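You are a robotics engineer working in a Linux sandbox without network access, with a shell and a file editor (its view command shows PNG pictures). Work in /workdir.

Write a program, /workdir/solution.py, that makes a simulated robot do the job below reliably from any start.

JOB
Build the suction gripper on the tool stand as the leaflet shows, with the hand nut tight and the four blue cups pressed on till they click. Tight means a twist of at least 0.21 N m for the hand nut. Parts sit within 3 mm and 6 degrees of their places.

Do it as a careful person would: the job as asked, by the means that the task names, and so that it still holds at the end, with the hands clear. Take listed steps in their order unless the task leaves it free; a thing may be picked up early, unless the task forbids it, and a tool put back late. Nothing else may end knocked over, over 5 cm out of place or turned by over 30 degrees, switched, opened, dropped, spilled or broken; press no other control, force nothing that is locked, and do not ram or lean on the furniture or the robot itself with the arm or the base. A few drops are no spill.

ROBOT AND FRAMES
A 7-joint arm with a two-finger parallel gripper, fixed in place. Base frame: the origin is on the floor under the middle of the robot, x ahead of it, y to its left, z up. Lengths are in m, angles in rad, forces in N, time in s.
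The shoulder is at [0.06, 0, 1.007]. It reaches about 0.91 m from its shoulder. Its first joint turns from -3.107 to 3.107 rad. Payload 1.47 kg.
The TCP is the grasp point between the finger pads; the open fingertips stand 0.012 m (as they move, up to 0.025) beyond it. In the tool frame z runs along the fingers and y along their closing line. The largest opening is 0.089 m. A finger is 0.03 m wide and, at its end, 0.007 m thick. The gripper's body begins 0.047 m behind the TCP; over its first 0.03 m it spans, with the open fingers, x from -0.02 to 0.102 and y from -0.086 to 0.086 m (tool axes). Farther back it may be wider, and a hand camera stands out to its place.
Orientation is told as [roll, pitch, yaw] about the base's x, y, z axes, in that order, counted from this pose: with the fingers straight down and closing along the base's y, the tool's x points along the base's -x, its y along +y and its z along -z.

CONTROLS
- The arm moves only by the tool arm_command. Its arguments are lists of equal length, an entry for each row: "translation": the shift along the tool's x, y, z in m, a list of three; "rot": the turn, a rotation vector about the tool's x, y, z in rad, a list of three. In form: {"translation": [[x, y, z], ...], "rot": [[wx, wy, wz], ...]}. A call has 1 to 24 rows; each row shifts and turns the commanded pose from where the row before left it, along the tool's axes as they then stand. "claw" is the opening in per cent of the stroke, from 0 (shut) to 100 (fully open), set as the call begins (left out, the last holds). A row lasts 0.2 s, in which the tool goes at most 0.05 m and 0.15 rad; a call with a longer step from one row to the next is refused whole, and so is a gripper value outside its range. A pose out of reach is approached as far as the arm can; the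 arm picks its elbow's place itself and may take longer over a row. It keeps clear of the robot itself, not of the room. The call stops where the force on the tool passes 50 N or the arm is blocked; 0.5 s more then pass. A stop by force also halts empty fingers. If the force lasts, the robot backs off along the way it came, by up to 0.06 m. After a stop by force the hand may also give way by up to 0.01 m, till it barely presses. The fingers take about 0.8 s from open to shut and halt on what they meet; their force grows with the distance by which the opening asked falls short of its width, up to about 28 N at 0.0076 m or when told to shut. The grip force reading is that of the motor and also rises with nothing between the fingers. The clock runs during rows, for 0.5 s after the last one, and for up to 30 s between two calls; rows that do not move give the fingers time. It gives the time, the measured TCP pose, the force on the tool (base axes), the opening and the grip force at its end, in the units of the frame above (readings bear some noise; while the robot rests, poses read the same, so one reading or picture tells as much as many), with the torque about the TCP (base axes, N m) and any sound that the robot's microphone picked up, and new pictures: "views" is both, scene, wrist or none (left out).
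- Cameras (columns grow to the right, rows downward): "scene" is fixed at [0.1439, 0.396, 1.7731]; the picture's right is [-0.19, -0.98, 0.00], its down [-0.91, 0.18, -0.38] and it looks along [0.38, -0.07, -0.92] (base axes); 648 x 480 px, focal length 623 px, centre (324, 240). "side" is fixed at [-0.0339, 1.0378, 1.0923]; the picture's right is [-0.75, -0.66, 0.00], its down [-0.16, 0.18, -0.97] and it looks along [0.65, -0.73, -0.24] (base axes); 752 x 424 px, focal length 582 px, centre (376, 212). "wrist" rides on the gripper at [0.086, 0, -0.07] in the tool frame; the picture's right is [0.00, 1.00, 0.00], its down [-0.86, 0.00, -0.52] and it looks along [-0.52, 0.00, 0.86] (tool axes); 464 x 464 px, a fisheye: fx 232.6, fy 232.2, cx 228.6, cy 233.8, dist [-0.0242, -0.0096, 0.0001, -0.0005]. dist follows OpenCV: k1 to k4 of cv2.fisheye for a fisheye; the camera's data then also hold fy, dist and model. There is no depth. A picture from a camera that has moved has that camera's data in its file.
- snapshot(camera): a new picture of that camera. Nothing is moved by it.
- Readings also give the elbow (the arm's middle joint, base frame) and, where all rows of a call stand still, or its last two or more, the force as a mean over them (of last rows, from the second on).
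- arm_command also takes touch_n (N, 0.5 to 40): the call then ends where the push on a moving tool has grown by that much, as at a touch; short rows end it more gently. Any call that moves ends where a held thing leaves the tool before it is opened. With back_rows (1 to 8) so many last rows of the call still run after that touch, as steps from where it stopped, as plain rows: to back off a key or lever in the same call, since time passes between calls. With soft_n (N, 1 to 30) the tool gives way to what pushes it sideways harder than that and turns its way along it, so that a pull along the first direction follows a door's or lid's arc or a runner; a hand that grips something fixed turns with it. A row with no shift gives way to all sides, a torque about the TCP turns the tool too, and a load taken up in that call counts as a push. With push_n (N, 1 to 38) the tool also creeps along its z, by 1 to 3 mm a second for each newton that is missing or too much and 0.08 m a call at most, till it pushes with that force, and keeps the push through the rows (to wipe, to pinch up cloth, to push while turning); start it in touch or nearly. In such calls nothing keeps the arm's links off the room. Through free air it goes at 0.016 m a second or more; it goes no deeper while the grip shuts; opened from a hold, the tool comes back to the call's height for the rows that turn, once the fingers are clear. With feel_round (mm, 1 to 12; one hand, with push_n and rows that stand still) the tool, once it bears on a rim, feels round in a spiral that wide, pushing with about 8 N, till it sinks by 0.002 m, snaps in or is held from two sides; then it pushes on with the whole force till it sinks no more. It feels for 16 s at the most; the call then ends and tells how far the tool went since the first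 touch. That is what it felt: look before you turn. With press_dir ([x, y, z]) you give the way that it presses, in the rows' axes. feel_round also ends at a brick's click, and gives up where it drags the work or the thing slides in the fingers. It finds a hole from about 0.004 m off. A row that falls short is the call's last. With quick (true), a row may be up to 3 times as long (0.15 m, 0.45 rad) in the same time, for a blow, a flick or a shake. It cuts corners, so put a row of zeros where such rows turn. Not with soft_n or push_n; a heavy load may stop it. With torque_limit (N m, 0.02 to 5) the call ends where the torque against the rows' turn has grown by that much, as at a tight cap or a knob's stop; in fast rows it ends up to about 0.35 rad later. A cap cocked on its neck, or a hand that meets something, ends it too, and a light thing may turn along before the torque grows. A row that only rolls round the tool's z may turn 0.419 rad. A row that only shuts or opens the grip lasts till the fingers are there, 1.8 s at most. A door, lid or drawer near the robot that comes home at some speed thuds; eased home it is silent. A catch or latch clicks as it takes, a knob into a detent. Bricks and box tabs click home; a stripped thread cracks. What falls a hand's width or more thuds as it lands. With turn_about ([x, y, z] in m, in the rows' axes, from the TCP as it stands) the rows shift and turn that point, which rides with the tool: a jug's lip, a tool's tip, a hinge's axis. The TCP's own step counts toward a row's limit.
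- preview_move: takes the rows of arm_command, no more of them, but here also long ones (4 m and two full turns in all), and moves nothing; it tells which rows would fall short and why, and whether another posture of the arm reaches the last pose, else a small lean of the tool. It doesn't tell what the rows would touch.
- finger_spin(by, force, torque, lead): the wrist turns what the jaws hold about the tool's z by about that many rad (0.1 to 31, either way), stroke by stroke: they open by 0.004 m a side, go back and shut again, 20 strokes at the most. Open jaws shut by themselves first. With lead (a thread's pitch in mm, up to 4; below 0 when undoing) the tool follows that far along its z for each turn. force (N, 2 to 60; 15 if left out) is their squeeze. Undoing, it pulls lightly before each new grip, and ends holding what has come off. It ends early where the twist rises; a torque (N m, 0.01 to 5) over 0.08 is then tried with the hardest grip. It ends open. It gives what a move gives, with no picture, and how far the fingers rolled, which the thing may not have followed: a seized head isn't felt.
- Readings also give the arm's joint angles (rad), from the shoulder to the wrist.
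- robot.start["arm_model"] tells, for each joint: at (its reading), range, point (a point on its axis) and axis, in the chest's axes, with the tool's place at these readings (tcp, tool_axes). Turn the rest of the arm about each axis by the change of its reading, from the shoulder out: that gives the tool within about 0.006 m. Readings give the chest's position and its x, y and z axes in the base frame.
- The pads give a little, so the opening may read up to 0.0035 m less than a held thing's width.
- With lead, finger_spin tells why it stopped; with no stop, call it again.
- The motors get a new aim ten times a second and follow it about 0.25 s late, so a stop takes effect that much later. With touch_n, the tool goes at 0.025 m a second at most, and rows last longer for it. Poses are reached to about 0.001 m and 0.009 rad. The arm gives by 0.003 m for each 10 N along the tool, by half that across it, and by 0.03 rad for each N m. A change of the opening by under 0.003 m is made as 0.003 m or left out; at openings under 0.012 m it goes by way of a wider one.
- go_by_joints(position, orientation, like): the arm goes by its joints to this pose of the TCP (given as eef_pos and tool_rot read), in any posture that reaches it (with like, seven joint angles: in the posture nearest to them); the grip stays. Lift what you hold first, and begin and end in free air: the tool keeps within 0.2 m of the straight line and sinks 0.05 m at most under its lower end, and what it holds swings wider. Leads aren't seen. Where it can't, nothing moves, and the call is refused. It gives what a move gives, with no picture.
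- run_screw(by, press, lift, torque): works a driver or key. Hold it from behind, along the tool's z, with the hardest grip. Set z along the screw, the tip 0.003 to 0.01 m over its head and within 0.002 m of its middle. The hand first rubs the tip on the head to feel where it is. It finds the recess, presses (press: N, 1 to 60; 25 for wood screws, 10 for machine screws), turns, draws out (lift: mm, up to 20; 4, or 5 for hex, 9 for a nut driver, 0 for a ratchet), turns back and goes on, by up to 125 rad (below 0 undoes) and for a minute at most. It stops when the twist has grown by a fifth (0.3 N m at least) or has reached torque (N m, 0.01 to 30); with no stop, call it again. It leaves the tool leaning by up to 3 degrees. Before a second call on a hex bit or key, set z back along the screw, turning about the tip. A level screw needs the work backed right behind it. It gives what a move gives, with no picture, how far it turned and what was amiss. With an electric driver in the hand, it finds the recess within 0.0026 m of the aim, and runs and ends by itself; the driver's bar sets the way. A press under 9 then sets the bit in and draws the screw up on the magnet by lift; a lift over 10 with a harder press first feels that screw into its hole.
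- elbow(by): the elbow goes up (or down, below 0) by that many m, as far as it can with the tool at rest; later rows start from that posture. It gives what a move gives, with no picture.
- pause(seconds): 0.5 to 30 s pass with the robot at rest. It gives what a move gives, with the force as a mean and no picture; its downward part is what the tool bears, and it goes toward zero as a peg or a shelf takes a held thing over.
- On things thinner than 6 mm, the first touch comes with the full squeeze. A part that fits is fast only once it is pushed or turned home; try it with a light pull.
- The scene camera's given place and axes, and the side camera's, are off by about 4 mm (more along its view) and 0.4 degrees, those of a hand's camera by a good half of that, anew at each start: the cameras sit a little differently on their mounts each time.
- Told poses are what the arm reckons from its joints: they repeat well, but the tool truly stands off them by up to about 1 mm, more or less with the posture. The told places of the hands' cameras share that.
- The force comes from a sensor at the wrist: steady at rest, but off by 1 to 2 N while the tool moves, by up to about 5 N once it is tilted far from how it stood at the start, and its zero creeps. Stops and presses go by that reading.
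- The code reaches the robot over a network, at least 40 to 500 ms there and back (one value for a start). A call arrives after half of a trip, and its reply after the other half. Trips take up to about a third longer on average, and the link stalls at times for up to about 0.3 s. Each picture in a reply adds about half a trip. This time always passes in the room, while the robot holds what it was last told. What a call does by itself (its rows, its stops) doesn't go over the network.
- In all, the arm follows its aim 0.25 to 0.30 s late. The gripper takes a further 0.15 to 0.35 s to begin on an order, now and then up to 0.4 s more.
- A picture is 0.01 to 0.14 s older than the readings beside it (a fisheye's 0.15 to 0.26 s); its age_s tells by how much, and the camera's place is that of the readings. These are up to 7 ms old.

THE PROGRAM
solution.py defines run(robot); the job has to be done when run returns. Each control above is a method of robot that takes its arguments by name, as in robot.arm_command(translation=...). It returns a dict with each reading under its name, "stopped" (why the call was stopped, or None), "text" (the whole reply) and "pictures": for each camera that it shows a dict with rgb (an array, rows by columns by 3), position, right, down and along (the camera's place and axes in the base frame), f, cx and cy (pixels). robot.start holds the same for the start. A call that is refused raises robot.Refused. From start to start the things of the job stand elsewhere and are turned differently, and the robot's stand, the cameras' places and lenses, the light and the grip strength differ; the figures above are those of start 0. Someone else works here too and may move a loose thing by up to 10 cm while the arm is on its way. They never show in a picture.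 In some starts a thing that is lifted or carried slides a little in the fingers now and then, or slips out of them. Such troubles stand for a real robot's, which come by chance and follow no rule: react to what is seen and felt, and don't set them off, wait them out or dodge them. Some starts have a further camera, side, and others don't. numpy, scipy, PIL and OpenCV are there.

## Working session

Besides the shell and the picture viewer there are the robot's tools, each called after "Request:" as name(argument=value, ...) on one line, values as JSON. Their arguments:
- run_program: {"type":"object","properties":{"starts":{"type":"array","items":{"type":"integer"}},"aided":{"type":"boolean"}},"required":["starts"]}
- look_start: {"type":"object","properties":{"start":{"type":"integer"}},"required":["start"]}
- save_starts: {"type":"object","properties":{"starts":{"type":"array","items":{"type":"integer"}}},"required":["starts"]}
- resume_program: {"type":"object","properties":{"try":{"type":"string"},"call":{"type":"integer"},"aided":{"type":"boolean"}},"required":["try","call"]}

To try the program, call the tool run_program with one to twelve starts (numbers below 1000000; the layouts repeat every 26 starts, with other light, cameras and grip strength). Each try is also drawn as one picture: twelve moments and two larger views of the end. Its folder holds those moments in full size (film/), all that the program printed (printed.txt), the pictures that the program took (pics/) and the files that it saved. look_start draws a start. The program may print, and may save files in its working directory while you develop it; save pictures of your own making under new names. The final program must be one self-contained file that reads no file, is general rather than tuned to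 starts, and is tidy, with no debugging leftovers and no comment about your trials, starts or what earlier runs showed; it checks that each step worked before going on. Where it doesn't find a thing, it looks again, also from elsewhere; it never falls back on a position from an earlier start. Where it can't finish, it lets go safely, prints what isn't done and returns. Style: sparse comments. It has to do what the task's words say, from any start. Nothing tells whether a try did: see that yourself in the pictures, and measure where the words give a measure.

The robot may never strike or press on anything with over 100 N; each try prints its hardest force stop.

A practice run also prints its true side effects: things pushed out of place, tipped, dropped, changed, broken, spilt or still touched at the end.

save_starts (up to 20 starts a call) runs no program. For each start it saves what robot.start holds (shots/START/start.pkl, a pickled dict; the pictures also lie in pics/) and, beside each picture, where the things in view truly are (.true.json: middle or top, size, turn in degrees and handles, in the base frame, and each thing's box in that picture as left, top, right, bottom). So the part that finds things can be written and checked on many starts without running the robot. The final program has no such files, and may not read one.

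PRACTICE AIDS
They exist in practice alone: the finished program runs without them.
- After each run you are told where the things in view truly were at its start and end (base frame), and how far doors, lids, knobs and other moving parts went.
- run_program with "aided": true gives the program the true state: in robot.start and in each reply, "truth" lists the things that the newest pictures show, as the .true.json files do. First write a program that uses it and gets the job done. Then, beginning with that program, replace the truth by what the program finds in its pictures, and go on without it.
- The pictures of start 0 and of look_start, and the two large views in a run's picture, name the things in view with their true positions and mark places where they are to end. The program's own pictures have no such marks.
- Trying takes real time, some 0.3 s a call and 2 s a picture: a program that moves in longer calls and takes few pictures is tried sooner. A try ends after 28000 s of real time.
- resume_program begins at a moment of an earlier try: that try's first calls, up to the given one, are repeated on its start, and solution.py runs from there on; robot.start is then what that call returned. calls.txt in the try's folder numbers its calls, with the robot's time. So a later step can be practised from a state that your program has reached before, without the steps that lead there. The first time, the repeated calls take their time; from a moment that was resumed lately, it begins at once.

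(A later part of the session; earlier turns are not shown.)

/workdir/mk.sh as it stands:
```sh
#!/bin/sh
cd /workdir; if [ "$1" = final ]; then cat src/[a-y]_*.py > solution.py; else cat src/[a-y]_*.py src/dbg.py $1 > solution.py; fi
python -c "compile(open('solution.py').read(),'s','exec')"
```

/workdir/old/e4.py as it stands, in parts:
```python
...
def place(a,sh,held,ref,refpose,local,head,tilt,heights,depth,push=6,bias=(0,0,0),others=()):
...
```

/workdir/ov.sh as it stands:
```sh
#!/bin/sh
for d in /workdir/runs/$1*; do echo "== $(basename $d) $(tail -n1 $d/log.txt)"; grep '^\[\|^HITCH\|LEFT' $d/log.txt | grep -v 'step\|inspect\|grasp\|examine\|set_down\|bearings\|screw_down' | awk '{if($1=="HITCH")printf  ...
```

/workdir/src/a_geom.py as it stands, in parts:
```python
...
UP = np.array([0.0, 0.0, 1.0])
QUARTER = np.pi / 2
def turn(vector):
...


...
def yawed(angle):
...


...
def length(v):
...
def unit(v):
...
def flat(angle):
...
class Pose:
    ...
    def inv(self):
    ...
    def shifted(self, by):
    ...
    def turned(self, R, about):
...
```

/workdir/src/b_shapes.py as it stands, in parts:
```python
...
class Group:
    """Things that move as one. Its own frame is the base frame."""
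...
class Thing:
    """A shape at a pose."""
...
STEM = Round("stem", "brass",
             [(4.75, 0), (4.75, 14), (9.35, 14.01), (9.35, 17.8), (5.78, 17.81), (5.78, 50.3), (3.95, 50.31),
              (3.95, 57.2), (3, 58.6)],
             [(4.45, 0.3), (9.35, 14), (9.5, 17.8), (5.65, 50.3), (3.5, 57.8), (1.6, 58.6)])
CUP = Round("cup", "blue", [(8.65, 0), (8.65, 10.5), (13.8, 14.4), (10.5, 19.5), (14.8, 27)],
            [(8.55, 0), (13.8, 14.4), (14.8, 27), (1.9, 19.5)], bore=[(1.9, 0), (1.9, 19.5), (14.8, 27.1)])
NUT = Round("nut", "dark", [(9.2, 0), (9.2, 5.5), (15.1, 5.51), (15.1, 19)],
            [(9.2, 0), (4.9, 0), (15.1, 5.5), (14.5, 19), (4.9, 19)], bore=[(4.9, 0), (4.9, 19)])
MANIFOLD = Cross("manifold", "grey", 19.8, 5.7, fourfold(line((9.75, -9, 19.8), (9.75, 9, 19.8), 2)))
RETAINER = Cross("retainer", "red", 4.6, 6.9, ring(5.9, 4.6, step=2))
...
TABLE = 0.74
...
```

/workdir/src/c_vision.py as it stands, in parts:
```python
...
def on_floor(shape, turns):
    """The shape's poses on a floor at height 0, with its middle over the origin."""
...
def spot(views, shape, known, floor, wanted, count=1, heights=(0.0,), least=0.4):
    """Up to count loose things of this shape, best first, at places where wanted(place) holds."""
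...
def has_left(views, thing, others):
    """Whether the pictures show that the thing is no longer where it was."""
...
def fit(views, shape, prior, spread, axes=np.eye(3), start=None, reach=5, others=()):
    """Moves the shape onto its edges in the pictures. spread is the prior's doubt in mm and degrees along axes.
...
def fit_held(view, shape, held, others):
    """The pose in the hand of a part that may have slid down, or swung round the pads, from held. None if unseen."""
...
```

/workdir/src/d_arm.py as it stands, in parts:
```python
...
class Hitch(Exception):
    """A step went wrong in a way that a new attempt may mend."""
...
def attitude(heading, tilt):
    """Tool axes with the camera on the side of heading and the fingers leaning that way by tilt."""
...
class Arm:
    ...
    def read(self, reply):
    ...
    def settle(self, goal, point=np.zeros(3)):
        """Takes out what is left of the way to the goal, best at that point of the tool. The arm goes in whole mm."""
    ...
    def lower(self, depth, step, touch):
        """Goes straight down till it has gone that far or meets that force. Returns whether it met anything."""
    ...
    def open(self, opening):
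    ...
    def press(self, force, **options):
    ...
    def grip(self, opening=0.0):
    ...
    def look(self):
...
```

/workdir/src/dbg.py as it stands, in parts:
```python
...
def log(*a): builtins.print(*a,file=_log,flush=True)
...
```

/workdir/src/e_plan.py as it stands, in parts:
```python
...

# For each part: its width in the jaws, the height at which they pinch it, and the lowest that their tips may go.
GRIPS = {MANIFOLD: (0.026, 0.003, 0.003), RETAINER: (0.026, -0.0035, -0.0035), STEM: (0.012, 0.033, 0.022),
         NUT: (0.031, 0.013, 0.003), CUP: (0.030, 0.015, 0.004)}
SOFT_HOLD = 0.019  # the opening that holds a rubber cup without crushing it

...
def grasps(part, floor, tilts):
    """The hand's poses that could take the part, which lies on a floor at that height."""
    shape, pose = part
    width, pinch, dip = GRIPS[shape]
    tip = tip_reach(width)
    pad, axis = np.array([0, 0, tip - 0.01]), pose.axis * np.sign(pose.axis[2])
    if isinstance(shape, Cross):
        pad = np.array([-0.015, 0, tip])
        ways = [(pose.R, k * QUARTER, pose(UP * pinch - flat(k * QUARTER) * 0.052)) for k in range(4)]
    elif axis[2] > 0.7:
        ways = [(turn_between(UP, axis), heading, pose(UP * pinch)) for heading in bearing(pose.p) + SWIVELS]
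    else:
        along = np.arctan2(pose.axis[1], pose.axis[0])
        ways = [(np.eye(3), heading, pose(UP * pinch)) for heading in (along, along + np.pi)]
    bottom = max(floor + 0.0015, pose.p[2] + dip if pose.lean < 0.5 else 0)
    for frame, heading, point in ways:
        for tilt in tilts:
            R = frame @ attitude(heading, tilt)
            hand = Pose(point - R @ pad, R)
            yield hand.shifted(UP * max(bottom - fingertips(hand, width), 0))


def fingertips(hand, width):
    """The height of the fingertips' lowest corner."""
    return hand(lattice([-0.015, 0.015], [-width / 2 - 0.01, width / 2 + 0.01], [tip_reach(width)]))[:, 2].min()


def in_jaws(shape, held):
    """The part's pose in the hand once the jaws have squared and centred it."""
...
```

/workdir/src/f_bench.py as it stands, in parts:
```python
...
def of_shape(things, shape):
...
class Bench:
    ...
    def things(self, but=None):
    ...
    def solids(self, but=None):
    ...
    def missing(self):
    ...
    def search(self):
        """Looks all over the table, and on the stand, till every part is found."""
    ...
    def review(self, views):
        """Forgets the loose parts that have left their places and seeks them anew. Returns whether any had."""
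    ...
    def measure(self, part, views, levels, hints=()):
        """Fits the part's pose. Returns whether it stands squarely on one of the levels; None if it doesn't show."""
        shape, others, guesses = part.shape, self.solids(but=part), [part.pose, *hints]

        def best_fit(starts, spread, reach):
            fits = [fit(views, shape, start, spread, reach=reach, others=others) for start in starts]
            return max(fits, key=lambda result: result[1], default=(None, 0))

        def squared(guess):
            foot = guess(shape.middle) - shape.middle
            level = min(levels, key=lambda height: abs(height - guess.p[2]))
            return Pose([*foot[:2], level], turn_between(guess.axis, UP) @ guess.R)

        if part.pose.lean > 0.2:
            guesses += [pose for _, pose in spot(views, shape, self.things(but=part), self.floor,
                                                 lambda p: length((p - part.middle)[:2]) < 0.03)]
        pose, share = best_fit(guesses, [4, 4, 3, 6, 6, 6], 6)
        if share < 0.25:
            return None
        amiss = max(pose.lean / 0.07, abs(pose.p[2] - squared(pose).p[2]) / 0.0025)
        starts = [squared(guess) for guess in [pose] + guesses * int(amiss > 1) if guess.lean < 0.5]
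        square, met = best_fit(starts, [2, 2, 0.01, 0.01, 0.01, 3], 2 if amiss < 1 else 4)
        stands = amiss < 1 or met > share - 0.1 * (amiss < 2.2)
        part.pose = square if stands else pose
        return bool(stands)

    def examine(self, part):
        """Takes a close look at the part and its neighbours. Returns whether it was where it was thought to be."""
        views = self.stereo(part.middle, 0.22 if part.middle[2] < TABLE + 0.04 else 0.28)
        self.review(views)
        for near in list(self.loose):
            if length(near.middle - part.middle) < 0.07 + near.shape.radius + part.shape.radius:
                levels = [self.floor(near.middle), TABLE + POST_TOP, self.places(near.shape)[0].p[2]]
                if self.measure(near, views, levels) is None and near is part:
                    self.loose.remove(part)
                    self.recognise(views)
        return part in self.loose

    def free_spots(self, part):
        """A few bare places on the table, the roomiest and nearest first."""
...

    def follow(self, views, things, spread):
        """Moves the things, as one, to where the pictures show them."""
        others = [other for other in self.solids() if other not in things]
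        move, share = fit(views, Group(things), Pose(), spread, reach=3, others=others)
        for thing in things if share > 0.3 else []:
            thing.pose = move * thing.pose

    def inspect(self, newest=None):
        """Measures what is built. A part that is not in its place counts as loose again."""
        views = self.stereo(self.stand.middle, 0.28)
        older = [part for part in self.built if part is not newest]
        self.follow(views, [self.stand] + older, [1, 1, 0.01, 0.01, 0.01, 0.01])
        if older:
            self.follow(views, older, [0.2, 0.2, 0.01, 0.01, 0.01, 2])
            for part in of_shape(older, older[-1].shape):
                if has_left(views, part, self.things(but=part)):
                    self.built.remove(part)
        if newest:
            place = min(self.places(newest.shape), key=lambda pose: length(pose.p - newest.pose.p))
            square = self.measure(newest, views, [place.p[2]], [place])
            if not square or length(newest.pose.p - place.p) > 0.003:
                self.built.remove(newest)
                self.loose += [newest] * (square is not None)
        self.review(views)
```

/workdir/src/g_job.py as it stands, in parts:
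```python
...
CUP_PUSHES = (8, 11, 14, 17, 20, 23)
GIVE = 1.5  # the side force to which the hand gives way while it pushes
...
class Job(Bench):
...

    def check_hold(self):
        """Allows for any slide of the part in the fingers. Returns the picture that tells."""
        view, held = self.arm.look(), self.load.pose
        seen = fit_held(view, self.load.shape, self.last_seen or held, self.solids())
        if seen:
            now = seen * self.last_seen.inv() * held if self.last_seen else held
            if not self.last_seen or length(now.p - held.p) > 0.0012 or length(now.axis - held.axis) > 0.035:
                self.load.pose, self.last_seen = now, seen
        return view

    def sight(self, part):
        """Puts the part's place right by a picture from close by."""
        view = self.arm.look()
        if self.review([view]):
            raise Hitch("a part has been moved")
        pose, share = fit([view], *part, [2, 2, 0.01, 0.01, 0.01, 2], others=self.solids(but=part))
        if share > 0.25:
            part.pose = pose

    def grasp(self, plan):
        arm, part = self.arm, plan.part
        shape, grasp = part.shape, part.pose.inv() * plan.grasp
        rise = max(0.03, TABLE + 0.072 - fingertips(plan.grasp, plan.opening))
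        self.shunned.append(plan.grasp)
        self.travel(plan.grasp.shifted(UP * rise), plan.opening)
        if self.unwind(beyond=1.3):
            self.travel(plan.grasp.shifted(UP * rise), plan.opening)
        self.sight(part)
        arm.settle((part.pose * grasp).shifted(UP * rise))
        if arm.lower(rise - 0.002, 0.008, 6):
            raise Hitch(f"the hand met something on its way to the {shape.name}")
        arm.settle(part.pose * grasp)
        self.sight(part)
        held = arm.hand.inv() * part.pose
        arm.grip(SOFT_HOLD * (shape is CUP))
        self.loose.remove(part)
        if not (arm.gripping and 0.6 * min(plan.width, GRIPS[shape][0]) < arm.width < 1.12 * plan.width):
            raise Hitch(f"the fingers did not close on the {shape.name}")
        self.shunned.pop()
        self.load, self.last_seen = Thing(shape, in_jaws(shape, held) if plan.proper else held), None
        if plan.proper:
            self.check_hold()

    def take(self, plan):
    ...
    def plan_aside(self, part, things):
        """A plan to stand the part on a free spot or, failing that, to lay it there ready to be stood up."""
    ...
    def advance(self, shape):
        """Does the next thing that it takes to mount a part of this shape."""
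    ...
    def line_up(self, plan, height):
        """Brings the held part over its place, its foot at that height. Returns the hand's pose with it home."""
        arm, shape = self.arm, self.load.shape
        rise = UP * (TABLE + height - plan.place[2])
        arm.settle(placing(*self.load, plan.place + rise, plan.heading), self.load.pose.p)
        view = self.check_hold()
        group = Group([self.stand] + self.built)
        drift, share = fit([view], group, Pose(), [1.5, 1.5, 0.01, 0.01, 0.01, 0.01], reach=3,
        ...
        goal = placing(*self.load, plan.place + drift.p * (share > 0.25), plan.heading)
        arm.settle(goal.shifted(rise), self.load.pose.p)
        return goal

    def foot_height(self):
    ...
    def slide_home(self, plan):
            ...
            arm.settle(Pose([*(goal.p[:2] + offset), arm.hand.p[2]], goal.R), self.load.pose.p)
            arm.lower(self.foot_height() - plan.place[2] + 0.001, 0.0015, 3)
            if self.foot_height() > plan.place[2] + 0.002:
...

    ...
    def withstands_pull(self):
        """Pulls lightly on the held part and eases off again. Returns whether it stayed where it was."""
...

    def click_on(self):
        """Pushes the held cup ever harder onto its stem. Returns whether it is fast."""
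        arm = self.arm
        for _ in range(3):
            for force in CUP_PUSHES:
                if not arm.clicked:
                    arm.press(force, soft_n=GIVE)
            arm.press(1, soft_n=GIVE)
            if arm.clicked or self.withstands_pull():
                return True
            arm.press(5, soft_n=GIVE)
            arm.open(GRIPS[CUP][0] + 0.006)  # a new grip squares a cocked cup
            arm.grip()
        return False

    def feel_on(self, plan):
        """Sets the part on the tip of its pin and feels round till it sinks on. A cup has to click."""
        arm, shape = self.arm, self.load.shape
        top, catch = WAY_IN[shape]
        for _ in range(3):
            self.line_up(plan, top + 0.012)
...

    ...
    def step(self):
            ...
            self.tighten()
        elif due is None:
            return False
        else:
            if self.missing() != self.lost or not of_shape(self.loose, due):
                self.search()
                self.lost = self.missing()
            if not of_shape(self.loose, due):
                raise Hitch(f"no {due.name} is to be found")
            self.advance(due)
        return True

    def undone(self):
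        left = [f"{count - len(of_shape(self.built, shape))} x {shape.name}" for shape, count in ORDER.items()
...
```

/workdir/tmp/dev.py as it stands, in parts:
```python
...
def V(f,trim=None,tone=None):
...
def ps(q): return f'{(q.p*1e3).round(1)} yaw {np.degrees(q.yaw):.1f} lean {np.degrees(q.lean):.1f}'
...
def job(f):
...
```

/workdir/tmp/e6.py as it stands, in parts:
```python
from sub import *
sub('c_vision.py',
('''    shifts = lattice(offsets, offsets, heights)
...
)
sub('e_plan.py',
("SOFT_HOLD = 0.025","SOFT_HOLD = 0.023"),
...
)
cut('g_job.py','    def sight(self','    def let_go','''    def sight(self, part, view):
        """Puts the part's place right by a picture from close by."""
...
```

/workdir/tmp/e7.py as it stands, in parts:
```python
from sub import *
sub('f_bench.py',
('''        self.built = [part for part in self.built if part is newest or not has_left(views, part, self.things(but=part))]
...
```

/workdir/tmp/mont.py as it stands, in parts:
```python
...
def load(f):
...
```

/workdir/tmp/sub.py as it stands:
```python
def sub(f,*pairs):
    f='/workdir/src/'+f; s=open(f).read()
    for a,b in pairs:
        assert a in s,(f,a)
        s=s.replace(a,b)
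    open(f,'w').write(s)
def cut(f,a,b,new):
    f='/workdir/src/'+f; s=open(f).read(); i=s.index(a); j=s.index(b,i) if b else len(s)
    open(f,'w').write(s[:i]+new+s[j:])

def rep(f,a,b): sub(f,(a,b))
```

```bash
cd /workdir/tmp && python3 - <<'E'
from sub import *
c='c_vision.py'; g='g_job.py'; f='f_bench.py'; e='e_plan.py'
cut(e,"# For each part: its width","SOFT_HOLD",'''# For each part: its width in the jaws and the height at which they pinch it.
GRIPS = {MANIFOLD: (0.026, 0.003), RETAINER: (0.026, -0.0035), STEM: (0.012, 0.033), NUT: (0.031, 0.013),
         CUP: (0.030, 0.015)}
LOWEST_TIPS = {STEM: 0.022, NUT: 0.003, CUP: 0.004}  # over the foot of an upright part
''')
rep(e,"width, pinch, dip = GRIPS[shape]","width, pinch = GRIPS[shape]")
cut(e,"    bottom = max(floor + 0.0015, pose.p[2] + dip","def fingertips",'''    bottom = floor + 0.0015
    if shape in LOWEST_TIPS and pose.lean < 0.5:
        bottom = max(bottom, pose.p[2] + LOWEST_TIPS[shape])
    for frame, heading, point in ways:
        for tilt in tilts:
            R = frame @ attitude(heading, tilt)
            hand = Pose(point - R @ pad, R)
            lift = max(bottom - fingertips(hand, width), 0)
            if isinstance(shape, Round) or pinch + lift < shape.height - 0.0025:
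                yield hand.shifted(UP * lift)


''')
rep(f,"""        if part.pose.lean > 0.2:
            guesses += [pose for _, pose in spot(views, shape, self.things(but=part), self.floor,
                                                 lambda p: length((p - part.middle)[:2]) < 0.03)]
        pose, share = best_fit(guesses, [4, 4, 3, 6, 6, 6], 6)
""","""        pose, share = best_fit(guesses, [4, 4, 3, 6, 6, 6], 6)
        if part.pose.lean > 0.2 or isinstance(shape, Cross) and share < 0.6:
            guesses += [pose for _, pose in spot(views, shape, self.things(but=part), self.floor,
                                                 lambda p: length((p - part.middle)[:2]) < 0.03)]
            pose, share = best_fit(guesses, [4, 4, 3, 6, 6, 6], 6)
""")
E
cat > t41.py <<'E'
from dev import *
import sys
for d in sorted(glob.glob('../runs/03[23]_start*'))[::2]:
    ss=sorted(glob.glob(d+'/s*.pkl'))
    for s in ss:
        b=job(s)
        if len(of_shape(b.built,STEM))==4: break
    r=of_shape(b.loose,RETAINER)
    if not r: continue
    r=r[0]; c=r.pose.p.copy(); out=''
    for k in range(8):
        R=turn(flat(k*QUARTER/2)*0.31)
        p=on_floor(RETAINER,[R])[0]; r.pose=p.shifted([*(c+unit(p.axis*[1,1,0])*0.018)[:2],TABLE])
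        pl=b.plan_aside(r,b.things(but=r))
        out+=f' {pl.cost:.1f}' if pl else (' blk' if b.plan_aside(r,b.fixtures+b.built) else ' ---')
    print(d[-8:],c[:2],out)
E
python3 t41.py
```

```text
start278 [0.691 0.471]  0.7 0.7 1.3 2.5 2.4 0.7 0.7 0.4
start294 [0.69  0.371]  0.7 0.6 0.7 0.9 0.7 0.3 0.6 0.3
start296 [0.691 0.472]  0.7 0.7 1.3 2.5 2.4 0.7 0.7 0.4
start298 [0.692 0.472]  0.7 0.7 1.3 2.5 2.4 0.8 0.7 0.4
start300 [0.738 0.419]  0.7 0.7 1.3 2.2 1.9 0.5 0.6 0.3
start302 [0.691 0.37 ]  0.6 0.6 0.7 0.9 0.7 0.3 0.6 0.3
start304 [0.693 0.471]  0.7 0.7 1.3 2.5 2.4 0.7 0.7 0.4
start306 [0.691 0.523]  0.7 1.0 2.4 4.3 4.8 1.2 0.8 0.4
start308 [0.69 0.27]  0.6 0.6 0.7 0.6 0.6 0.3 0.6 0.3
start310 [0.69  0.369]  0.7 0.6 0.7 0.9 0.7 0.4 0.6 0.3
start312 [0.691 0.521]  0.7 1.0 2.3 4.2 4.7 1.2 0.8 0.4
start314 [0.741 0.47 ]  0.9 1.0 2.2 3.6 3.6 1.8 0.7 0.3
```

```bash
cd /workdir/tmp && python3 - <<'E'
from sub import *
c='c_vision.py'; g='g_job.py'; f='f_bench.py'; e='e_plan.py'
cut(g,"    def check_hold","    def sight",'''    def note_hold(self):
        """Notes how the part looks in the fingers before it is lifted. A cross is best measured just there."""
        shape, held = self.load
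        self.last_seen = fit_held(self.arm.look(), shape, held, self.solids()) or held
        if isinstance(shape, Cross) and length(self.last_seen.p - held.p) > 0.003:
            self.load.pose = self.last_seen

    def check_hold(self):
        """Allows for any slide of the part in the fingers. Returns the picture that tells."""
        view, (shape, held) = self.arm.look(), self.load
        seen = fit_held(view, shape, self.last_seen, self.solids())
        now = seen * self.last_seen.inv() * held if seen else held
        if length(now.p - held.p) > 0.0012 or length(now.axis - held.axis) > 0.035:
            self.load.pose, self.last_seen = now, seen
        return view

''')
rep(g,"""        self.loose.remove(part)
        if not (arm.gripping and 0.6""","""        if not (arm.gripping and 0.6""")
rep(g,"""        self.load, self.last_seen = Thing(shape, in_jaws(shape, held) if plan.proper else held), None
        if plan.proper:
            self.check_hold()
""","""        self.loose.remove(part)
        self.load, self.last_seen = Thing(shape, in_jaws(shape, held) if plan.proper else held), held
        if plan.proper:
            self.note_hold()
""")
rep(g,"""        arm.settle(goal.shifted(rise), self.load.pose.p)
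        return goal
""","""        if (goal * self.load.pose).lean > 0.07:
            raise Hitch(f"the {shape.name} sits askew in the fingers")
        arm.settle(goal.shifted(rise), self.load.pose.p)
        return goal
""")
rep(g,"arm.lower(self.foot_height() - plan.place[2] + 0.001, 0.0015, 3)","arm.lower(self.foot_height() - plan.place[2] + 0.01, 0.0015, 3)")
cut(g,"    def click_on","    def feel_on",'''    def click_on(self):
        """Pushes the held cup ever harder onto its stem. Returns whether it is fast."""
        arm = self.arm
        for attempt in range(4):
            if attempt == 1:
                arm.press(5)
                arm.press(20, feel_round=4)
            if attempt > 1:
                arm.press(5, soft_n=GIVE)
                arm.open(GRIPS[CUP][0] + 0.006)  # a new grip squares a cocked cup
                arm.grip()
            for force in CUP_PUSHES:
                if not arm.clicked:
                    arm.press(force, soft_n=GIVE)
            arm.press(1, soft_n=GIVE)
            if arm.clicked or self.withstands_pull():
                return True
        return False

''')
cut(f,"    def follow(self","    def inspect",'''    def follow(self, views, things, spread, twists=(0.0,)):
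        """Moves the things, as one, to where the pictures show them. They may have turned by any of the twists."""
        others, fits = [other for other in self.solids() if other not in things], []
        for twist in twists:
            start = Pose().turned(yawed(twist), self.stand.pose.p)
            fits.append(fit(views, Group(things), start, spread, reach=3, others=others))
            if fits[0][1] > 0.6:
                break
        move, share = max(fits, key=lambda result: result[1])
        for thing in things if share > 0.3 else []:
            thing.pose = move * thing.pose

''')
rep(f,"self.follow(views, older, [0.2, 0.2, 0.01, 0.01, 0.01, 2])","self.follow(views, older, [0.2, 0.2, 0.01, 0.01, 0.01, 2], (0.0, -0.08, 0.08))")
E
cat > t42.py <<'E'
from dev import *
d='../runs/033_start313'
for known in (1,0):
    b=job(d+'/s343.pkl'); vs=[V(f'{d}/v{n:03d}.pkl',b.st['trim'],b.st['tone']) for n in (363,365)]
    if not known: b.loose=[x for x in b.loose if x.shape is not RETAINER]
    for tw in (0,-.08,.08):
        m,s=fit(vs,Group(b.built),Pose().turned(yawed(tw),b.stand.pose.p),[0.2, 0.2, 0.01, 0.01, 0.01, 2],reach=3,others=[o for o in b.solids() if o not in b.built]); print(known,tw,np.degrees(m.yaw).round(1),round(s,2))
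    b.follow(vs,b.built,[0.2, 0.2, 0.01, 0.01, 0.01, 2], (0.0, -0.08, 0.08)); print(ps(b.built[0].pose),[has_left(vs,p,b.things(but=p)) for p in b.built[1:]])
E
python3 t42.py; grep -h "follow group" ../runs/03[23]*/log.txt | awk 'NR%2==0{for(i=1;i<=NF;i++) if($i ~ /^s[01]\./) print substr($i,2,3)}' | sort | uniq -c
```

```text
1 0 2.0 0.39
1 -0.08 -1.8 0.33
1 0.08 5.0 0.43
[590.2  99.3 775.2] yaw 4.7 lean 0.0 [np.False_, np.False_, np.False_, np.False_]
0 0 0.2 0.25
0 -0.08 -2.4 0.25
0 0.08 4.1 0.34
[589.8  99.7 775.2] yaw 3.8 lean 0.0 [True, True, np.False_, np.False_]
      1 0.2
      1 0.3
      3 0.5
     28 0.6
    136 0.7
     99 0.8
      5 0.9
```

```bash
cd /workdir/tmp && python3 - <<'E'
from sub import *
c='c_vision.py'; g='g_job.py'; f='f_bench.py'; e='e_plan.py'
rep(f,"""            for part in of_shape(older, older[-1].shape):
                if has_left(views, part, self.things(but=part)):
                    self.built.remove(part)
        if newest:""","""        if newest:""")
rep(f,"""                self.loose += [newest] * (square is not None)
        self.review(views)
""","""                self.loose += [newest] * (square is not None)
        self.review(views)
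        if older and not self.missing():  # a missing part could be hiding them
            for part in of_shape(older, older[-1].shape):
                if has_left(views, part, self.things(but=part)):
                    self.built.remove(part)
""")
rep(g,"""        elif due is None:
            return False
        else:
            if self.missing() != self.lost or not of_shape(self.loose, due):
                self.search()
                self.lost = self.missing()
            if not of_shape(self.loose, due):
                raise Hitch(f"no {due.name} is to be found")
            self.advance(due)
        return True
""","""        elif due is None:
            return False
        elif self.missing() not in ({}, self.lost) or not of_shape(self.loose, due):
            self.search()
            self.lost = self.missing()
            if not of_shape(self.loose, due):
                raise Hitch(f"no {due.name} is to be found")
            self.inspect()
        else:
            self.advance(due)
        return True
""")
E
cd .. && ./mk.sh && sed -n '/def step/,/def undone/p' src/g_job.py
```

```text
    def step(self):
        """Does the next thing. Returns False once all is done."""
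        due = next((shape for shape in ORDER if self.vacancies(shape)), None) if self.stand else None
        if self.stand and due:
            self.unwind()
        if not self.stand:
            self.get_bearings()
        elif due in (CUP, None) and not self.tight:
            self.tighten()
        elif due is None:
            return False
        elif self.missing() not in ({}, self.lost) or not of_shape(self.loose, due):
            self.search()
            self.lost = self.missing()
            if not of_shape(self.loose, due):
                raise Hitch(f"no {due.name} is to be found")
            self.inspect()
        else:
            self.advance(due)
        return True

    def undone(self):
```

Request:
run_program(starts=[313,305,306,316,317,318,319,320,321,322,323,324], aided=true)

```text
start 313: the program ran to its end; ended at 999 s after 542 calls; force stops 0; side effects: none; picture: runs/034_start313/film.png
truly, at the start (base frame, m): cross manifold middle [0.538, 0.344, 0.75], turned -91.0 degrees; cross retainer middle [0.69, 0.27, 0.758], turned -90.0 degrees; brass stem middle [0.732, -0.212, 0.769], turned 147.0 degrees; brass stem middle [0.591, 0.232, 0.769], turned -30.0 degrees; brass stem middle [0.699, 0.172, 0.769], turned -31.0 degrees; brass stem middle [0.451, -0.167, 0.769], turned -89.0 degrees; suction cup middle [0.657, 0.04, 0.754], turned 122.0 degrees; suction cup middle [0.406, 0.126, 0.754], turned 108.0 degrees; suction cup middle [0.537, 0.067, 0.754], turned -144.0 degrees; suction cup middle [0.71, 0.109, 0.754], turned -25.0 degrees; hand nut middle [0.723, -0.145, 0.749], turned 9.0 degrees
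truly, at the end (base frame, m): cross manifold middle [0.59, 0.1, 0.785], turned -88.0 degrees; cross retainer middle [0.591, 0.1, 0.801], turned -88.0 degrees; brass stem middle [0.589, 0.15, 0.809], turned 123.0 degrees; brass stem middle [0.641, 0.102, 0.809], turned -34.0 degrees; brass stem middle [0.541, 0.098, 0.809], turned -33.0 degrees; brass stem middle [0.592, 0.05, 0.809], turned -61.0 degrees; suction cup middle [0.541, 0.098, 0.845], turned 178.0 degrees; suction cup middle [0.592, 0.05, 0.845], turned 92.0 degrees; suction cup middle [0.589, 0.15, 0.845], turned -174.0 degrees; suction cup middle [0.641, 0.102, 0.845], turned -59.0 degrees; hand nut middle [0.59, 0.1, 0.813], turned 25.0 degrees; leaflet middle [0.868, 0.112, 0.873], turned -91.0 degrees
Hitch: the part left the fingers
The gripper is built.

start 305: the program ran to its end; ended at 1097 s after 482 calls; force stops 0; side effects: none; picture: runs/034_start305/film.png
truly, at the start (base frame, m): cross manifold middle [0.483, 0.446, 0.75], turned -26.0 degrees; cross retainer middle [0.69, 0.37, 0.758], turned -90.0 degrees; brass stem middle [0.385, 0.084, 0.769], turned -98.0 degrees; brass stem middle [0.716, 0.006, 0.769], turned -118.0 degrees; brass stem middle [0.731, -0.143, 0.769], turned 54.0 degrees; brass stem middle [0.562, 0.144, 0.769], turned -145.0 degrees; suction cup middle [0.725, 0.228, 0.754], turned -60.0 degrees; suction cup middle [0.608, -0.03, 0.759], turned 109.0 degrees; suction cup middle [0.687, 0.168, 0.754], turned -156.0 degrees; suction cup middle [0.456, 0.038, 0.754], turned 108.0 degrees; hand nut middle [0.567, 0.059, 0.754], turned -17.0 degrees
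truly, at the end (base frame, m): cross manifold middle [0.591, 0.201, 0.785], turned -91.0 degrees; cross retainer middle [0.591, 0.2, 0.801], turned -91.0 degrees; brass stem middle [0.592, 0.251, 0.809], turned -87.0 degrees; brass stem middle [0.59, 0.151, 0.809], turned -94.0 degrees; brass stem middle [0.541, 0.201, 0.809], turned 89.0 degrees; brass stem middle [0.641, 0.2, 0.809], turned -168.0 degrees; suction cup middle [0.59, 0.151, 0.845], turned -63.0 degrees; suction cup middle [0.541, 0.201, 0.845], turned 135.0 degrees; suction cup middle [0.641, 0.2, 0.845], turned -118.0 degrees; suction cup middle [0.592, 0.251, 0.845], turned 127.0 degrees; hand nut middle [0.59, 0.2, 0.813], turned 78.0 degrees
The gripper is built.

start 306: the program ran to its end; ended at 896 s after 476 calls; force stops 0; side effects: none; picture: runs/034_start306/film.png
truly, at the start (base frame, m): cross manifold middle [0.492, 0.525, 0.75], turned -37.0 degrees; cross retainer middle [0.69, 0.52, 0.758], turned -90.0 degrees; brass stem middle [0.49, 0.389, 0.769], turned 116.0 degrees; brass stem middle [0.704, 0.298, 0.769], turned -109.0 degrees; brass stem middle [0.415, 0.333, 0.769], turned 172.0 degrees; brass stem middle [0.723, 0.253, 0.769], turned -83.0 degrees; suction cup middle [0.586, -0.016, 0.754], turned 49.0 degrees; suction cup middle [0.456, 0.267, 0.754], turned -128.0 degrees; suction cup middle [0.607, 0.052, 0.759], turned -36.0 degrees; suction cup middle [0.77, 0.168, 0.754], turned -101.0 degrees; hand nut middle [0.736, 0.394, 0.749], turned 58.0 degrees
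truly, at the end (base frame, m): cross manifold middle [0.59, 0.35, 0.785], turned -90.0 degrees; cross retainer middle [0.591, 0.351, 0.801], turned -91.0 degrees; brass stem middle [0.591, 0.401, 0.809], turned 112.0 degrees; brass stem middle [0.541, 0.351, 0.809], turned -86.0 degrees; brass stem middle [0.641, 0.351, 0.809], turned 161.0 degrees; brass stem middle [0.59, 0.301, 0.809], turned -64.0 degrees; suction cup middle [0.641, 0.351, 0.845], turned 82.0 degrees; suction cup middle [0.591, 0.401, 0.845], turned -102.0 degrees; suction cup middle [0.59, 0.301, 0.845], turned -11.0 degrees; suction cup middle [0.541, 0.351, 0.845], turned -66.0 degrees; hand nut middle [0.59, 0.35, 0.813], turned 24.0 degrees
The gripper is built.

start 316: the program ran to its end; ended at 1131 s after 542 calls; force stops 0; side effects: none; picture: runs/034_start316/film.png
truly, at the start (base frame, m): cross manifold middle [0.472, 0.499, 0.75], turned -173.0 degrees; cross retainer middle [0.69, 0.47, 0.758], turned -90.0 degrees; brass stem middle [0.75, 0.026, 0.769], turned 0.0 degrees; brass stem middle [0.424, 0.333, 0.769], turned 111.0 degrees; brass stem middle [0.651, 0.323, 0.769], turned -97.0 degrees; brass stem middle [0.738, 0.139, 0.769], turned -39.0 degrees; suction cup middle [0.458, 0.128, 0.754], turned -2.0 degrees; suction cup middle [0.707, 0.236, 0.754], turned -9.0 degrees; suction cup middle [0.508, 0.268, 0.754], turned -178.0 degrees; suction cup middle [0.626, -0.1, 0.754], turned 148.0 degrees; hand nut middle [0.482, -0.046, 0.749], turned 131.0 degrees
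truly, at the end (base frame, m): cross manifold middle [0.59, 0.3, 0.785], turned 180.0 degrees; cross retainer middle [0.59, 0.301, 0.801], turned -90.0 degrees; brass stem middle [0.59, 0.251, 0.809], turned 21.0 degrees; brass stem middle [0.641, 0.301, 0.809], turned 96.0 degrees; brass stem middle [0.59, 0.351, 0.809], turned -93.0 degrees; brass stem middle [0.541, 0.301, 0.809], turned -8.0 degrees; suction cup middle [0.541, 0.301, 0.845], turned 23.0 degrees; suction cup middle [0.591, 0.351, 0.845], turned 41.0 degrees; suction cup middle [0.641, 0.301, 0.845], turned -148.0 degrees; suction cup middle [0.59, 0.251, 0.845], turned 59.0 degrees; hand nut middle [0.59, 0.3, 0.813], turned 88.0 degrees
Hitch: the part left the fingers
Hitch: a part has been moved
The gripper is built.

start 317: the program ran to its end; ended at 1138 s after 560 calls; force stops 0; side effects: none; picture: runs/034_start317/film.png
truly, at the start (base frame, m): cross manifold middle [0.404, 0.593, 0.75], turned 125.0 degrees; cross retainer middle [0.69, 0.52, 0.758], turned -90.0 degrees; brass stem middle [0.387, 0.371, 0.769], turned 150.0 degrees; brass stem middle [0.608, 0.143, 0.774], turned 94.0 degrees; brass stem middle [0.57, 0.425, 0.769], turned 50.0 degrees; brass stem middle [0.719, 0.161, 0.769], turned -176.0 degrees; suction cup middle [0.689, 0.066, 0.754], turned -161.0 degrees; suction cup middle [0.692, 0.304, 0.754], turned -46.0 degrees; suction cup middle [0.568, 0.084, 0.759], turned -22.0 degrees; suction cup middle [0.776, 0.064, 0.754], turned 46.0 degrees; hand nut middle [0.5, 0.418, 0.749], turned 87.0 degrees
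truly, at the end (base frame, m): cross manifold middle [0.591, 0.35, 0.785], turned 90.0 degrees; cross retainer middle [0.591, 0.35, 0.801], turned -90.0 degrees; brass stem middle [0.591, 0.4, 0.809], turned 140.0 degrees; brass stem middle [0.541, 0.35, 0.809], turned 138.0 degrees; brass stem middle [0.591, 0.299, 0.809], turned 131.0 degrees; brass stem middle [0.641, 0.349, 0.809], turned -160.0 degrees; suction cup middle [0.641, 0.349, 0.845], turned -138.0 degrees; suction cup middle [0.591, 0.299, 0.845], turned -100.0 degrees; suction cup middle [0.591, 0.4, 0.845], turned 4.0 degrees; suction cup middle [0.541, 0.35, 0.845], turned 53.0 degrees; hand nut middle [0.59, 0.35, 0.813], turned -24.0 degrees
Hitch: the part left the fingers
Hitch: a part has been moved
The gripper is built.

start 318: the program ran to its end; ended at 1013 s after 495 calls; force stops 0; side effects: none; picture: runs/034_start318/film.png
truly, at the start (base frame, m): cross manifold middle [0.479, 0.45, 0.75], turned 171.0 degrees; cross retainer middle [0.69, 0.47, 0.758], turned -90.0 degrees; brass stem middle [0.705, 0.06, 0.769], turned -99.0 degrees; brass stem middle [0.7, -0.112, 0.769], turned 158.0 degrees; brass stem middle [0.518, 0.244, 0.769], turned -54.0 degrees; brass stem middle [0.412, 0.206, 0.769], turned -177.0 degrees; suction cup middle [0.721, 0.295, 0.754], turned -25.0 degrees; suction cup middle [0.427, 0.024, 0.754], turned -89.0 degrees; suction cup middle [0.512, 0.31, 0.754], turned 97.0 degrees; suction cup middle [0.451, 0.27, 0.754], turned -71.0 degrees; hand nut middle [0.661, 0.313, 0.749], turned 152.0 degrees
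truly, at the end (base frame, m): cross manifold middle [0.59, 0.3, 0.785], turned 90.0 degrees; cross retainer middle [0.59, 0.301, 0.801], turned -90.0 degrees; brass stem middle [0.541, 0.301, 0.809], turned -72.0 degrees; brass stem middle [0.59, 0.251, 0.809], turned -167.0 degrees; brass stem middle [0.641, 0.3, 0.809], turned -54.0 degrees; brass stem middle [0.591, 0.351, 0.809], turned -173.0 degrees; suction cup middle [0.641, 0.3, 0.845], turned 1.0 degrees; suction cup middle [0.541, 0.301, 0.845], turned -62.0 degrees; suction cup middle [0.59, 0.251, 0.845], turned 132.0 degrees; suction cup middle [0.591, 0.351, 0.845], turned -84.0 degrees; hand nut middle [0.59, 0.3, 0.813], turned 144.0 degrees
The gripper is built.

start 319: the program ran to its end; ended at 1193 s after 544 calls; force stops 0; side effects: none; picture: runs/034_start319/film.png
truly, at the start (base frame, m): cross manifold middle [0.456, 0.602, 0.75], turned -67.0 degrees; cross retainer middle [0.69, 0.52, 0.758], turned -90.0 degrees; brass stem middle [0.633, 0.404, 0.769], turned -126.0 degrees; brass stem middle [0.53, 0.411, 0.769], turned -142.0 degrees; brass stem middle [0.462, 0.4, 0.769], turned -19.0 degrees; brass stem middle [0.725, 0.169, 0.748], turned -96.0 degrees; suction cup middle [0.759, 0.364, 0.754], turned 27.0 degrees; suction cup middle [0.65, -0.041, 0.754], turned 72.0 degrees; suction cup middle [0.495, 0.069, 0.759], turned -10.0 degrees; suction cup middle [0.317, 0.31, 0.754], turned 90.0 degrees; hand nut middle [0.647, 0.322, 0.751], turned -111.0 degrees
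truly, at the end (base frame, m): cross manifold middle [0.59, 0.35, 0.785], turned -92.0 degrees; cross retainer middle [0.59, 0.351, 0.801], turned -1.0 degrees; brass stem middle [0.541, 0.352, 0.809], turned -78.0 degrees; brass stem middle [0.641, 0.349, 0.809], turned -165.0 degrees; brass stem middle [0.592, 0.4, 0.809], turned -26.0 degrees; brass stem middle [0.589, 0.301, 0.809], turned 166.0 degrees; suction cup middle [0.541, 0.352, 0.845], turned 35.0 degrees; suction cup middle [0.589, 0.301, 0.845], turned 106.0 degrees; suction cup middle [0.641, 0.349, 0.845], turned 21.0 degrees; suction cup middle [0.592, 0.4, 0.845], turned 76.0 degrees; hand nut middle [0.59, 0.35, 0.813], turned 162.0 degrees
The gripper is built.

start 320: the program ran to its end; ended at 1346 s after 700 calls; force stops 0; side effects: none; picture: runs/034_start320/film.png
truly, at the start (base frame, m): cross manifold middle [0.398, 0.353, 0.75], turned -107.0 degrees; cross retainer middle [0.69, 0.37, 0.758], turned -90.0 degrees; brass stem middle [0.695, 0.236, 0.769], turned -78.0 degrees; brass stem middle [0.668, 0.142, 0.769], turned -33.0 degrees; brass stem middle [0.556, 0.054, 0.774], turned -149.0 degrees; brass stem middle [0.755, 0.156, 0.769], turned -87.0 degrees; suction cup middle [0.514, 0.231, 0.754], turned -162.0 degrees; suction cup middle [0.727, 0.037, 0.754], turned 98.0 degrees; suction cup middle [0.45, 0.14, 0.754], turned -126.0 degrees; suction cup middle [0.444, 0.015, 0.754], turned 51.0 degrees; hand nut middle [0.72, -0.049, 0.749], turned -97.0 degrees
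truly, at the end (base frame, m): cross manifold middle [0.59, 0.2, 0.785], turned -180.0 degrees; cross retainer middle [0.591, 0.199, 0.801], turned -90.0 degrees; brass stem middle [0.641, 0.2, 0.809], turned -80.0 degrees; brass stem middle [0.541, 0.2, 0.809], turned 68.0 degrees; brass stem middle [0.59, 0.25, 0.809], turned -152.0 degrees; brass stem middle [0.591, 0.15, 0.809], turned 121.0 degrees; suction cup middle [0.591, 0.15, 0.845], turned -40.0 degrees; suction cup middle [0.59, 0.25, 0.845], turned 154.0 degrees; suction cup middle [0.641, 0.2, 0.845], turned -116.0 degrees; suction cup middle [0.541, 0.2, 0.845], turned 72.0 degrees; hand nut middle [0.59, 0.2, 0.813], turned -97.0 degrees
Hitch: the part left the fingers
Hitch: the part left the fingers
Hitch: a part has been moved
Hitch: the part left the fingers
Hitch: a part has been moved
The gripper is built.

start 321: the program ran to its end; ended at 981 s after 417 calls; force stops 0; side effects: none; picture: runs/034_start321/film.png
truly, at the start (base frame, m): cross manifold middle [0.486, 0.549, 0.75], turned 68.0 degrees; cross retainer middle [0.69, 0.52, 0.758], turned -90.0 degrees; brass stem middle [0.732, 0.285, 0.769], turned 31.0 degrees; brass stem middle [0.694, 0.405, 0.769], turned -156.0 degrees; brass stem middle [0.487, 0.35, 0.769], turned 176.0 degrees; brass stem middle [0.747, 0.196, 0.769], turned -78.0 degrees; suction cup middle [0.512, 0.425, 0.754], turned -104.0 degrees; suction cup middle [0.685, -0.08, 0.754], turned 43.0 degrees; suction cup middle [0.594, 0.167, 0.759], turned -46.0 degrees; suction cup middle [0.685, 0.277, 0.754], turned -15.0 degrees; hand nut middle [0.71, 0.107, 0.749], turned -58.0 degrees
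truly, at the end (base frame, m): cross manifold middle [0.59, 0.35, 0.785], turned 0.0 degrees; cross retainer middle [0.591, 0.349, 0.801], turned -91.0 degrees; brass stem middle [0.59, 0.3, 0.809], turned 49.0 degrees; brass stem middle [0.541, 0.35, 0.809], turned -156.0 degrees; brass stem middle [0.591, 0.4, 0.809], turned -175.0 degrees; brass stem middle [0.641, 0.349, 0.809], turned -29.0 degrees; suction cup middle [0.591, 0.4, 0.845], turned -178.0 degrees; suction cup middle [0.641, 0.349, 0.845], turned 81.0 degrees; suction cup middle [0.59, 0.3, 0.845], turned -10.0 degrees; suction cup middle [0.541, 0.35, 0.845], turned -47.0 degrees; hand nut middle [0.59, 0.35, 0.813], turned -68.0 degrees
The gripper is built.

start 322: the program ran to its end; ended at 994 s after 514 calls; force stops 0; side effects: none; picture: runs/034_start322/film.png
truly, at the start (base frame, m): cross manifold middle [0.478, 0.322, 0.75], turned 32.0 degrees; cross retainer middle [0.69, 0.47, 0.758], turned -90.0 degrees; brass stem middle [0.767, 0.163, 0.769], turned 38.0 degrees; brass stem middle [0.511, 0.16, 0.774], turned -75.0 degrees; brass stem middle [0.682, 0.107, 0.769], turned -51.0 degrees; brass stem middle [0.539, -0.116, 0.769], turned -107.0 degrees; suction cup middle [0.343, 0.22, 0.754], turned -46.0 degrees; suction cup middle [0.69, 0.306, 0.754], turned 150.0 degrees; suction cup middle [0.617, 0.193, 0.759], turned 43.0 degrees; suction cup middle [0.738, -0.01, 0.754], turned 32.0 degrees; hand nut middle [0.762, 0.102, 0.749], turned 43.0 degrees
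truly, at the end (base frame, m): cross manifold middle [0.591, 0.3, 0.785], turned -1.0 degrees; cross retainer middle [0.591, 0.3, 0.801], turned -91.0 degrees; brass stem middle [0.541, 0.301, 0.809], turned 56.0 degrees; brass stem middle [0.641, 0.3, 0.809], turned -69.0 degrees; brass stem middle [0.59, 0.25, 0.809], turned -11.0 degrees; brass stem middle [0.592, 0.35, 0.809], turned -60.0 degrees; suction cup middle [0.59, 0.25, 0.845], turned -59.0 degrees; suction cup middle [0.641, 0.3, 0.845], turned 163.0 degrees; suction cup middle [0.541, 0.301, 0.845], turned 103.0 degrees; suction cup middle [0.592, 0.35, 0.845], turned 66.0 degrees; hand nut middle [0.59, 0.3, 0.813], turned 96.0 degrees
Hitch: the part left the fingers
The gripper is built.

start 323: the program ran to its end; ended at 1043 s after 488 calls; force stops 0; side effects: none; picture: runs/034_start323/film.png
truly, at the start (base frame, m): cross manifold middle [0.379, 0.307, 0.75], turned 90.0 degrees; cross retainer middle [0.69, 0.47, 0.758], turned -90.0 degrees; brass stem middle [0.54, 0.119, 0.774], turned -138.0 degrees; brass stem middle [0.615, 0.036, 0.774], turned 168.0 degrees; brass stem middle [0.743, 0.049, 0.769], turned 109.0 degrees; brass stem middle [0.688, 0.352, 0.769], turned -25.0 degrees; suction cup middle [0.759, 0.234, 0.754], turned -71.0 degrees; suction cup middle [0.549, 0.048, 0.759], turned 32.0 degrees; suction cup middle [0.38, 0.177, 0.754], turned 47.0 degrees; suction cup middle [0.478, 0.225, 0.754], turned -150.0 degrees; hand nut middle [0.347, 0.103, 0.749], turned -150.0 degrees
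truly, at the end (base frame, m): cross manifold middle [0.59, 0.3, 0.785], turned 89.0 degrees; cross retainer middle [0.589, 0.3, 0.801], turned -92.0 degrees; brass stem middle [0.64, 0.299, 0.809], turned -127.0 degrees; brass stem middle [0.589, 0.249, 0.809], turned -149.0 degrees; brass stem middle [0.592, 0.35, 0.809], turned 138.0 degrees; brass stem middle [0.541, 0.301, 0.809], turned -12.0 degrees; suction cup middle [0.541, 0.302, 0.845], turned -69.0 degrees; suction cup middle [0.592, 0.35, 0.845], turned 38.0 degrees; suction cup middle [0.589, 0.249, 0.845], turned 42.0 degrees; suction cup middle [0.64, 0.299, 0.845], turned -81.0 degrees; hand nut middle [0.59, 0.3, 0.813], turned 179.0 degrees
The gripper is built.

start 324: the program ran to its end; ended at 1073 s after 511 calls; force stops 0; side effects: none; picture: runs/034_start324/film.png
truly, at the start (base frame, m): cross manifold middle [0.389, 0.479, 0.75], turned -1.0 degrees; cross retainer middle [0.69, 0.47, 0.758], turned -90.0 degrees; brass stem middle [0.636, 0.332, 0.769], turned -104.0 degrees; brass stem middle [0.707, 0.298, 0.769], turned 92.0 degrees; brass stem middle [0.591, 0.02, 0.774], turned 95.0 degrees; brass stem middle [0.711, 0.239, 0.769], turned 88.0 degrees; suction cup middle [0.399, 0.346, 0.754], turned 154.0 degrees; suction cup middle [0.705, -0.006, 0.754], turned 14.0 degrees; suction cup middle [0.591, 0.149, 0.759], turned 118.0 degrees; suction cup middle [0.533, 0.34, 0.754], turned 25.0 degrees; hand nut middle [0.558, 0.091, 0.754], turned 111.0 degrees
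truly, at the end (base frame, m): cross manifold middle [0.591, 0.3, 0.785], turned -89.0 degrees; cross retainer middle [0.59, 0.3, 0.801], turned -90.0 degrees; brass stem middle [0.591, 0.251, 0.809], turned -109.0 degrees; brass stem middle [0.541, 0.3, 0.809], turned 111.0 degrees; brass stem middle [0.641, 0.301, 0.809], turned 120.0 degrees; brass stem middle [0.591, 0.351, 0.809], turned 102.0 degrees; suction cup middle [0.591, 0.351, 0.845], turned 141.0 degrees; suction cup middle [0.591, 0.251, 0.845], turned 40.0 degrees; suction cup middle [0.541, 0.3, 0.845], turned -123.0 degrees; suction cup middle [0.641, 0.301, 0.845], turned 85.0 degrees; hand nut middle [0.59, 0.3, 0.813], turned -1.0 degrees
The gripper is built.
```

```bash
cd /workdir && ./ov.sh 034 | cut -c1-420; cat > tmp/odd.py <<'E'
import re,glob,sys
import numpy as np
for f in sorted(sum([glob.glob(f'/workdir/runs/{r}*/log.txt') for r in sys.argv[1:]],[])):
    L=open(f).read().split('\n'); out=[];cur='';ph='';touch=0;big=[]
    for l in L+['[']:
        if l.startswith('['):
            if cur and not re.fullmatch(r'5 (8f |20fS 1 |8 11 14S 1 |8 11 14 17S 1 |8 11 14 17 20S 1 )',cur): out.append(cur)
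            if touch>7 and 'mount' in ph: out.append(f'{ph} touches {touch}')
            cur='';touch=0;ph=' '.join(l.split()[:2])
        if 'push_n' in l:
            cur+=re.search(r'push_n=(\d+)',l).group(1)+('f' if 'feel' in l else '')+('S' if 'snap' in l else '')+' '
        touch+='touch_n' in l
        m=re.search(r'^  [.+](\d+) .* F\[(.*?)\]',l)
        if m and 'push_n' not in l and 'tighten' not in ph:
            F=np.linalg.norm(np.array(m.group(2).split(','),float))
            if F>8: big.append(f'{m.group(1)}:{F:.0f}N({ph.split()[-1]})')
        if 'STOP' in l and not re.search('changed by as much|left the tool|sank|twist|snap',l): out.append(l[l.index('STOP'):][:90])
    if out or big: print(f[14:26],' | '.join(out),' '.join(big))
E
python3 tmp/odd.py 032 033 034 | cut -c1-330
```

```text
== 034_start305 END 482 calls 1636 s
[1]overview [25]move_aside:stem [63]m [96]m [124]m [162]m [194]m [250]m [283]m [317]tighten [350]m [386]m [424]m [459]m 
== 034_start306 END 476 calls 1398 s
[1]overview [36]m [71]m [105]m [134]m [188]m [217]m [236]move_aside:nut [274]m [312]tighten [346]m [380]m [415]m [457]m 
== 034_start313 END 542 calls 1509 s
[1]overview [25]move_aside:cup [61]m [90]m [149]m [188]m [220]m [251]m [283]m [323]tighten [354]m [399]m [437]m [478]m !the part left the fingers | [480]recover [488]overview [523]m 
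== 034_start316 END 542 calls 1645 s
[1]overview [25]move_aside:stem [58]m [91]m [125]m [152]m [177]m !the part left the fingers | [221]recover [242]m [276]m [315]tighten LEFT cup !a part has been moved | [338]recover [365]m [401]m [437]m [464]move_aside:cup [488]move_aside:cup [520]m 
== 034_start317 END 560 calls 1706 s
[1]overview [34]m [75]m [111]m [143]m [182]m [218]m [245]m [284]tighten [309]m [346]m !the part left the fingers | [348]recover [357]move_aside:cup [377]move_aside:cup [402]move_aside:cup [436]m LEFT cup !a part has been moved | [469]recover [497]m [535]m 
== 034_start318 END 495 calls 1650 s
[1]overview [25]move_aside:nut [47]move_aside:cup [81]m [137]m [171]m [205]m [233]m [267]m [297]m [332]tighten [363]m [396]m [433]m [473]m 
== 034_start319 END 544 calls 1696 s
[1]overview [25]move_aside:nut [67]m [97]m [139]m [170]m [208]move_aside:stem [238]move_aside:stem [275]m [307]m [341]m [377]tighten [408]m [447]m [484]m [523]m 
== 034_start320 END 700 calls 2043 s
[1]overview [25]move_aside:cup !the part left the fingers | [39]recover [61]m !the part left the fingers | [97]recover [103]overview [125]move_aside:stem [160]m LEFT stem LEFT stem !a part has been moved | [192]recover [214]m [241]m !the part left the fingers | [243]recover [254]move_aside:stem [285]move_aside:stem [310]move_aside:stem LEFT stem !a part has been moved | [316]recover [328]move_aside:stem [363]m [386]m
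== 034_start321 END 417 calls 1510 s
[1]overview [35]m [81]m [110]m [138]m [162]m [192]m [221]m [254]tighten [289]m [327]m [359]m [392]m 
== 034_start322 END 514 calls 1516 s
[1]overview [25]move_aside:cup [60]m [94]m [126]m [166]m [200]m [232]m !the part left the fingers | [234]recover [244]move_aside:retainer [279]m [308]m [344]tighten [372]m [412]m [450]m [489]m 
== 034_start323 END 488 calls 1550 s
[1]overview [34]m [56]move_aside:cup [91]m [137]m [193]m [228]m [256]m [287]m [323]tighten [352]m [386]m [423]m [464]m 
== 034_start324 END 511 calls 1603 s
[1]overview [25]move_aside:stem [53]move_aside:cup [91]m [128]m [158]m [191]m [233]m [269]m [307]m [346]tighten [372]m [411]m [449]m [490]m 
032_start291 [61] mount touches 11 
032_start295 [35] mount touches 10 
032_start301 5 20f 8 11 14 17S 1  
032_start303 5 20f 8 11 14 17 20 23S 1  
033_start304 5 20f 8 11 14 17 20S 1  | 5 8 11 14 17 20 23 1S  
033_start305 5 8f 5 8f 5 8f  
033_start306 [262] mount touches 14 
033_start307 [204] mount touches 9 | 1  455:13N(grasp)
033_start309 5 20f 8 11 14S 1  
033_start311 5 20f 8 11 14S 1  | 1  449:13N(grasp)
033_start314 5 20f 8 11S 1  
033_start315 5 20f 8 11 14S 1  
```

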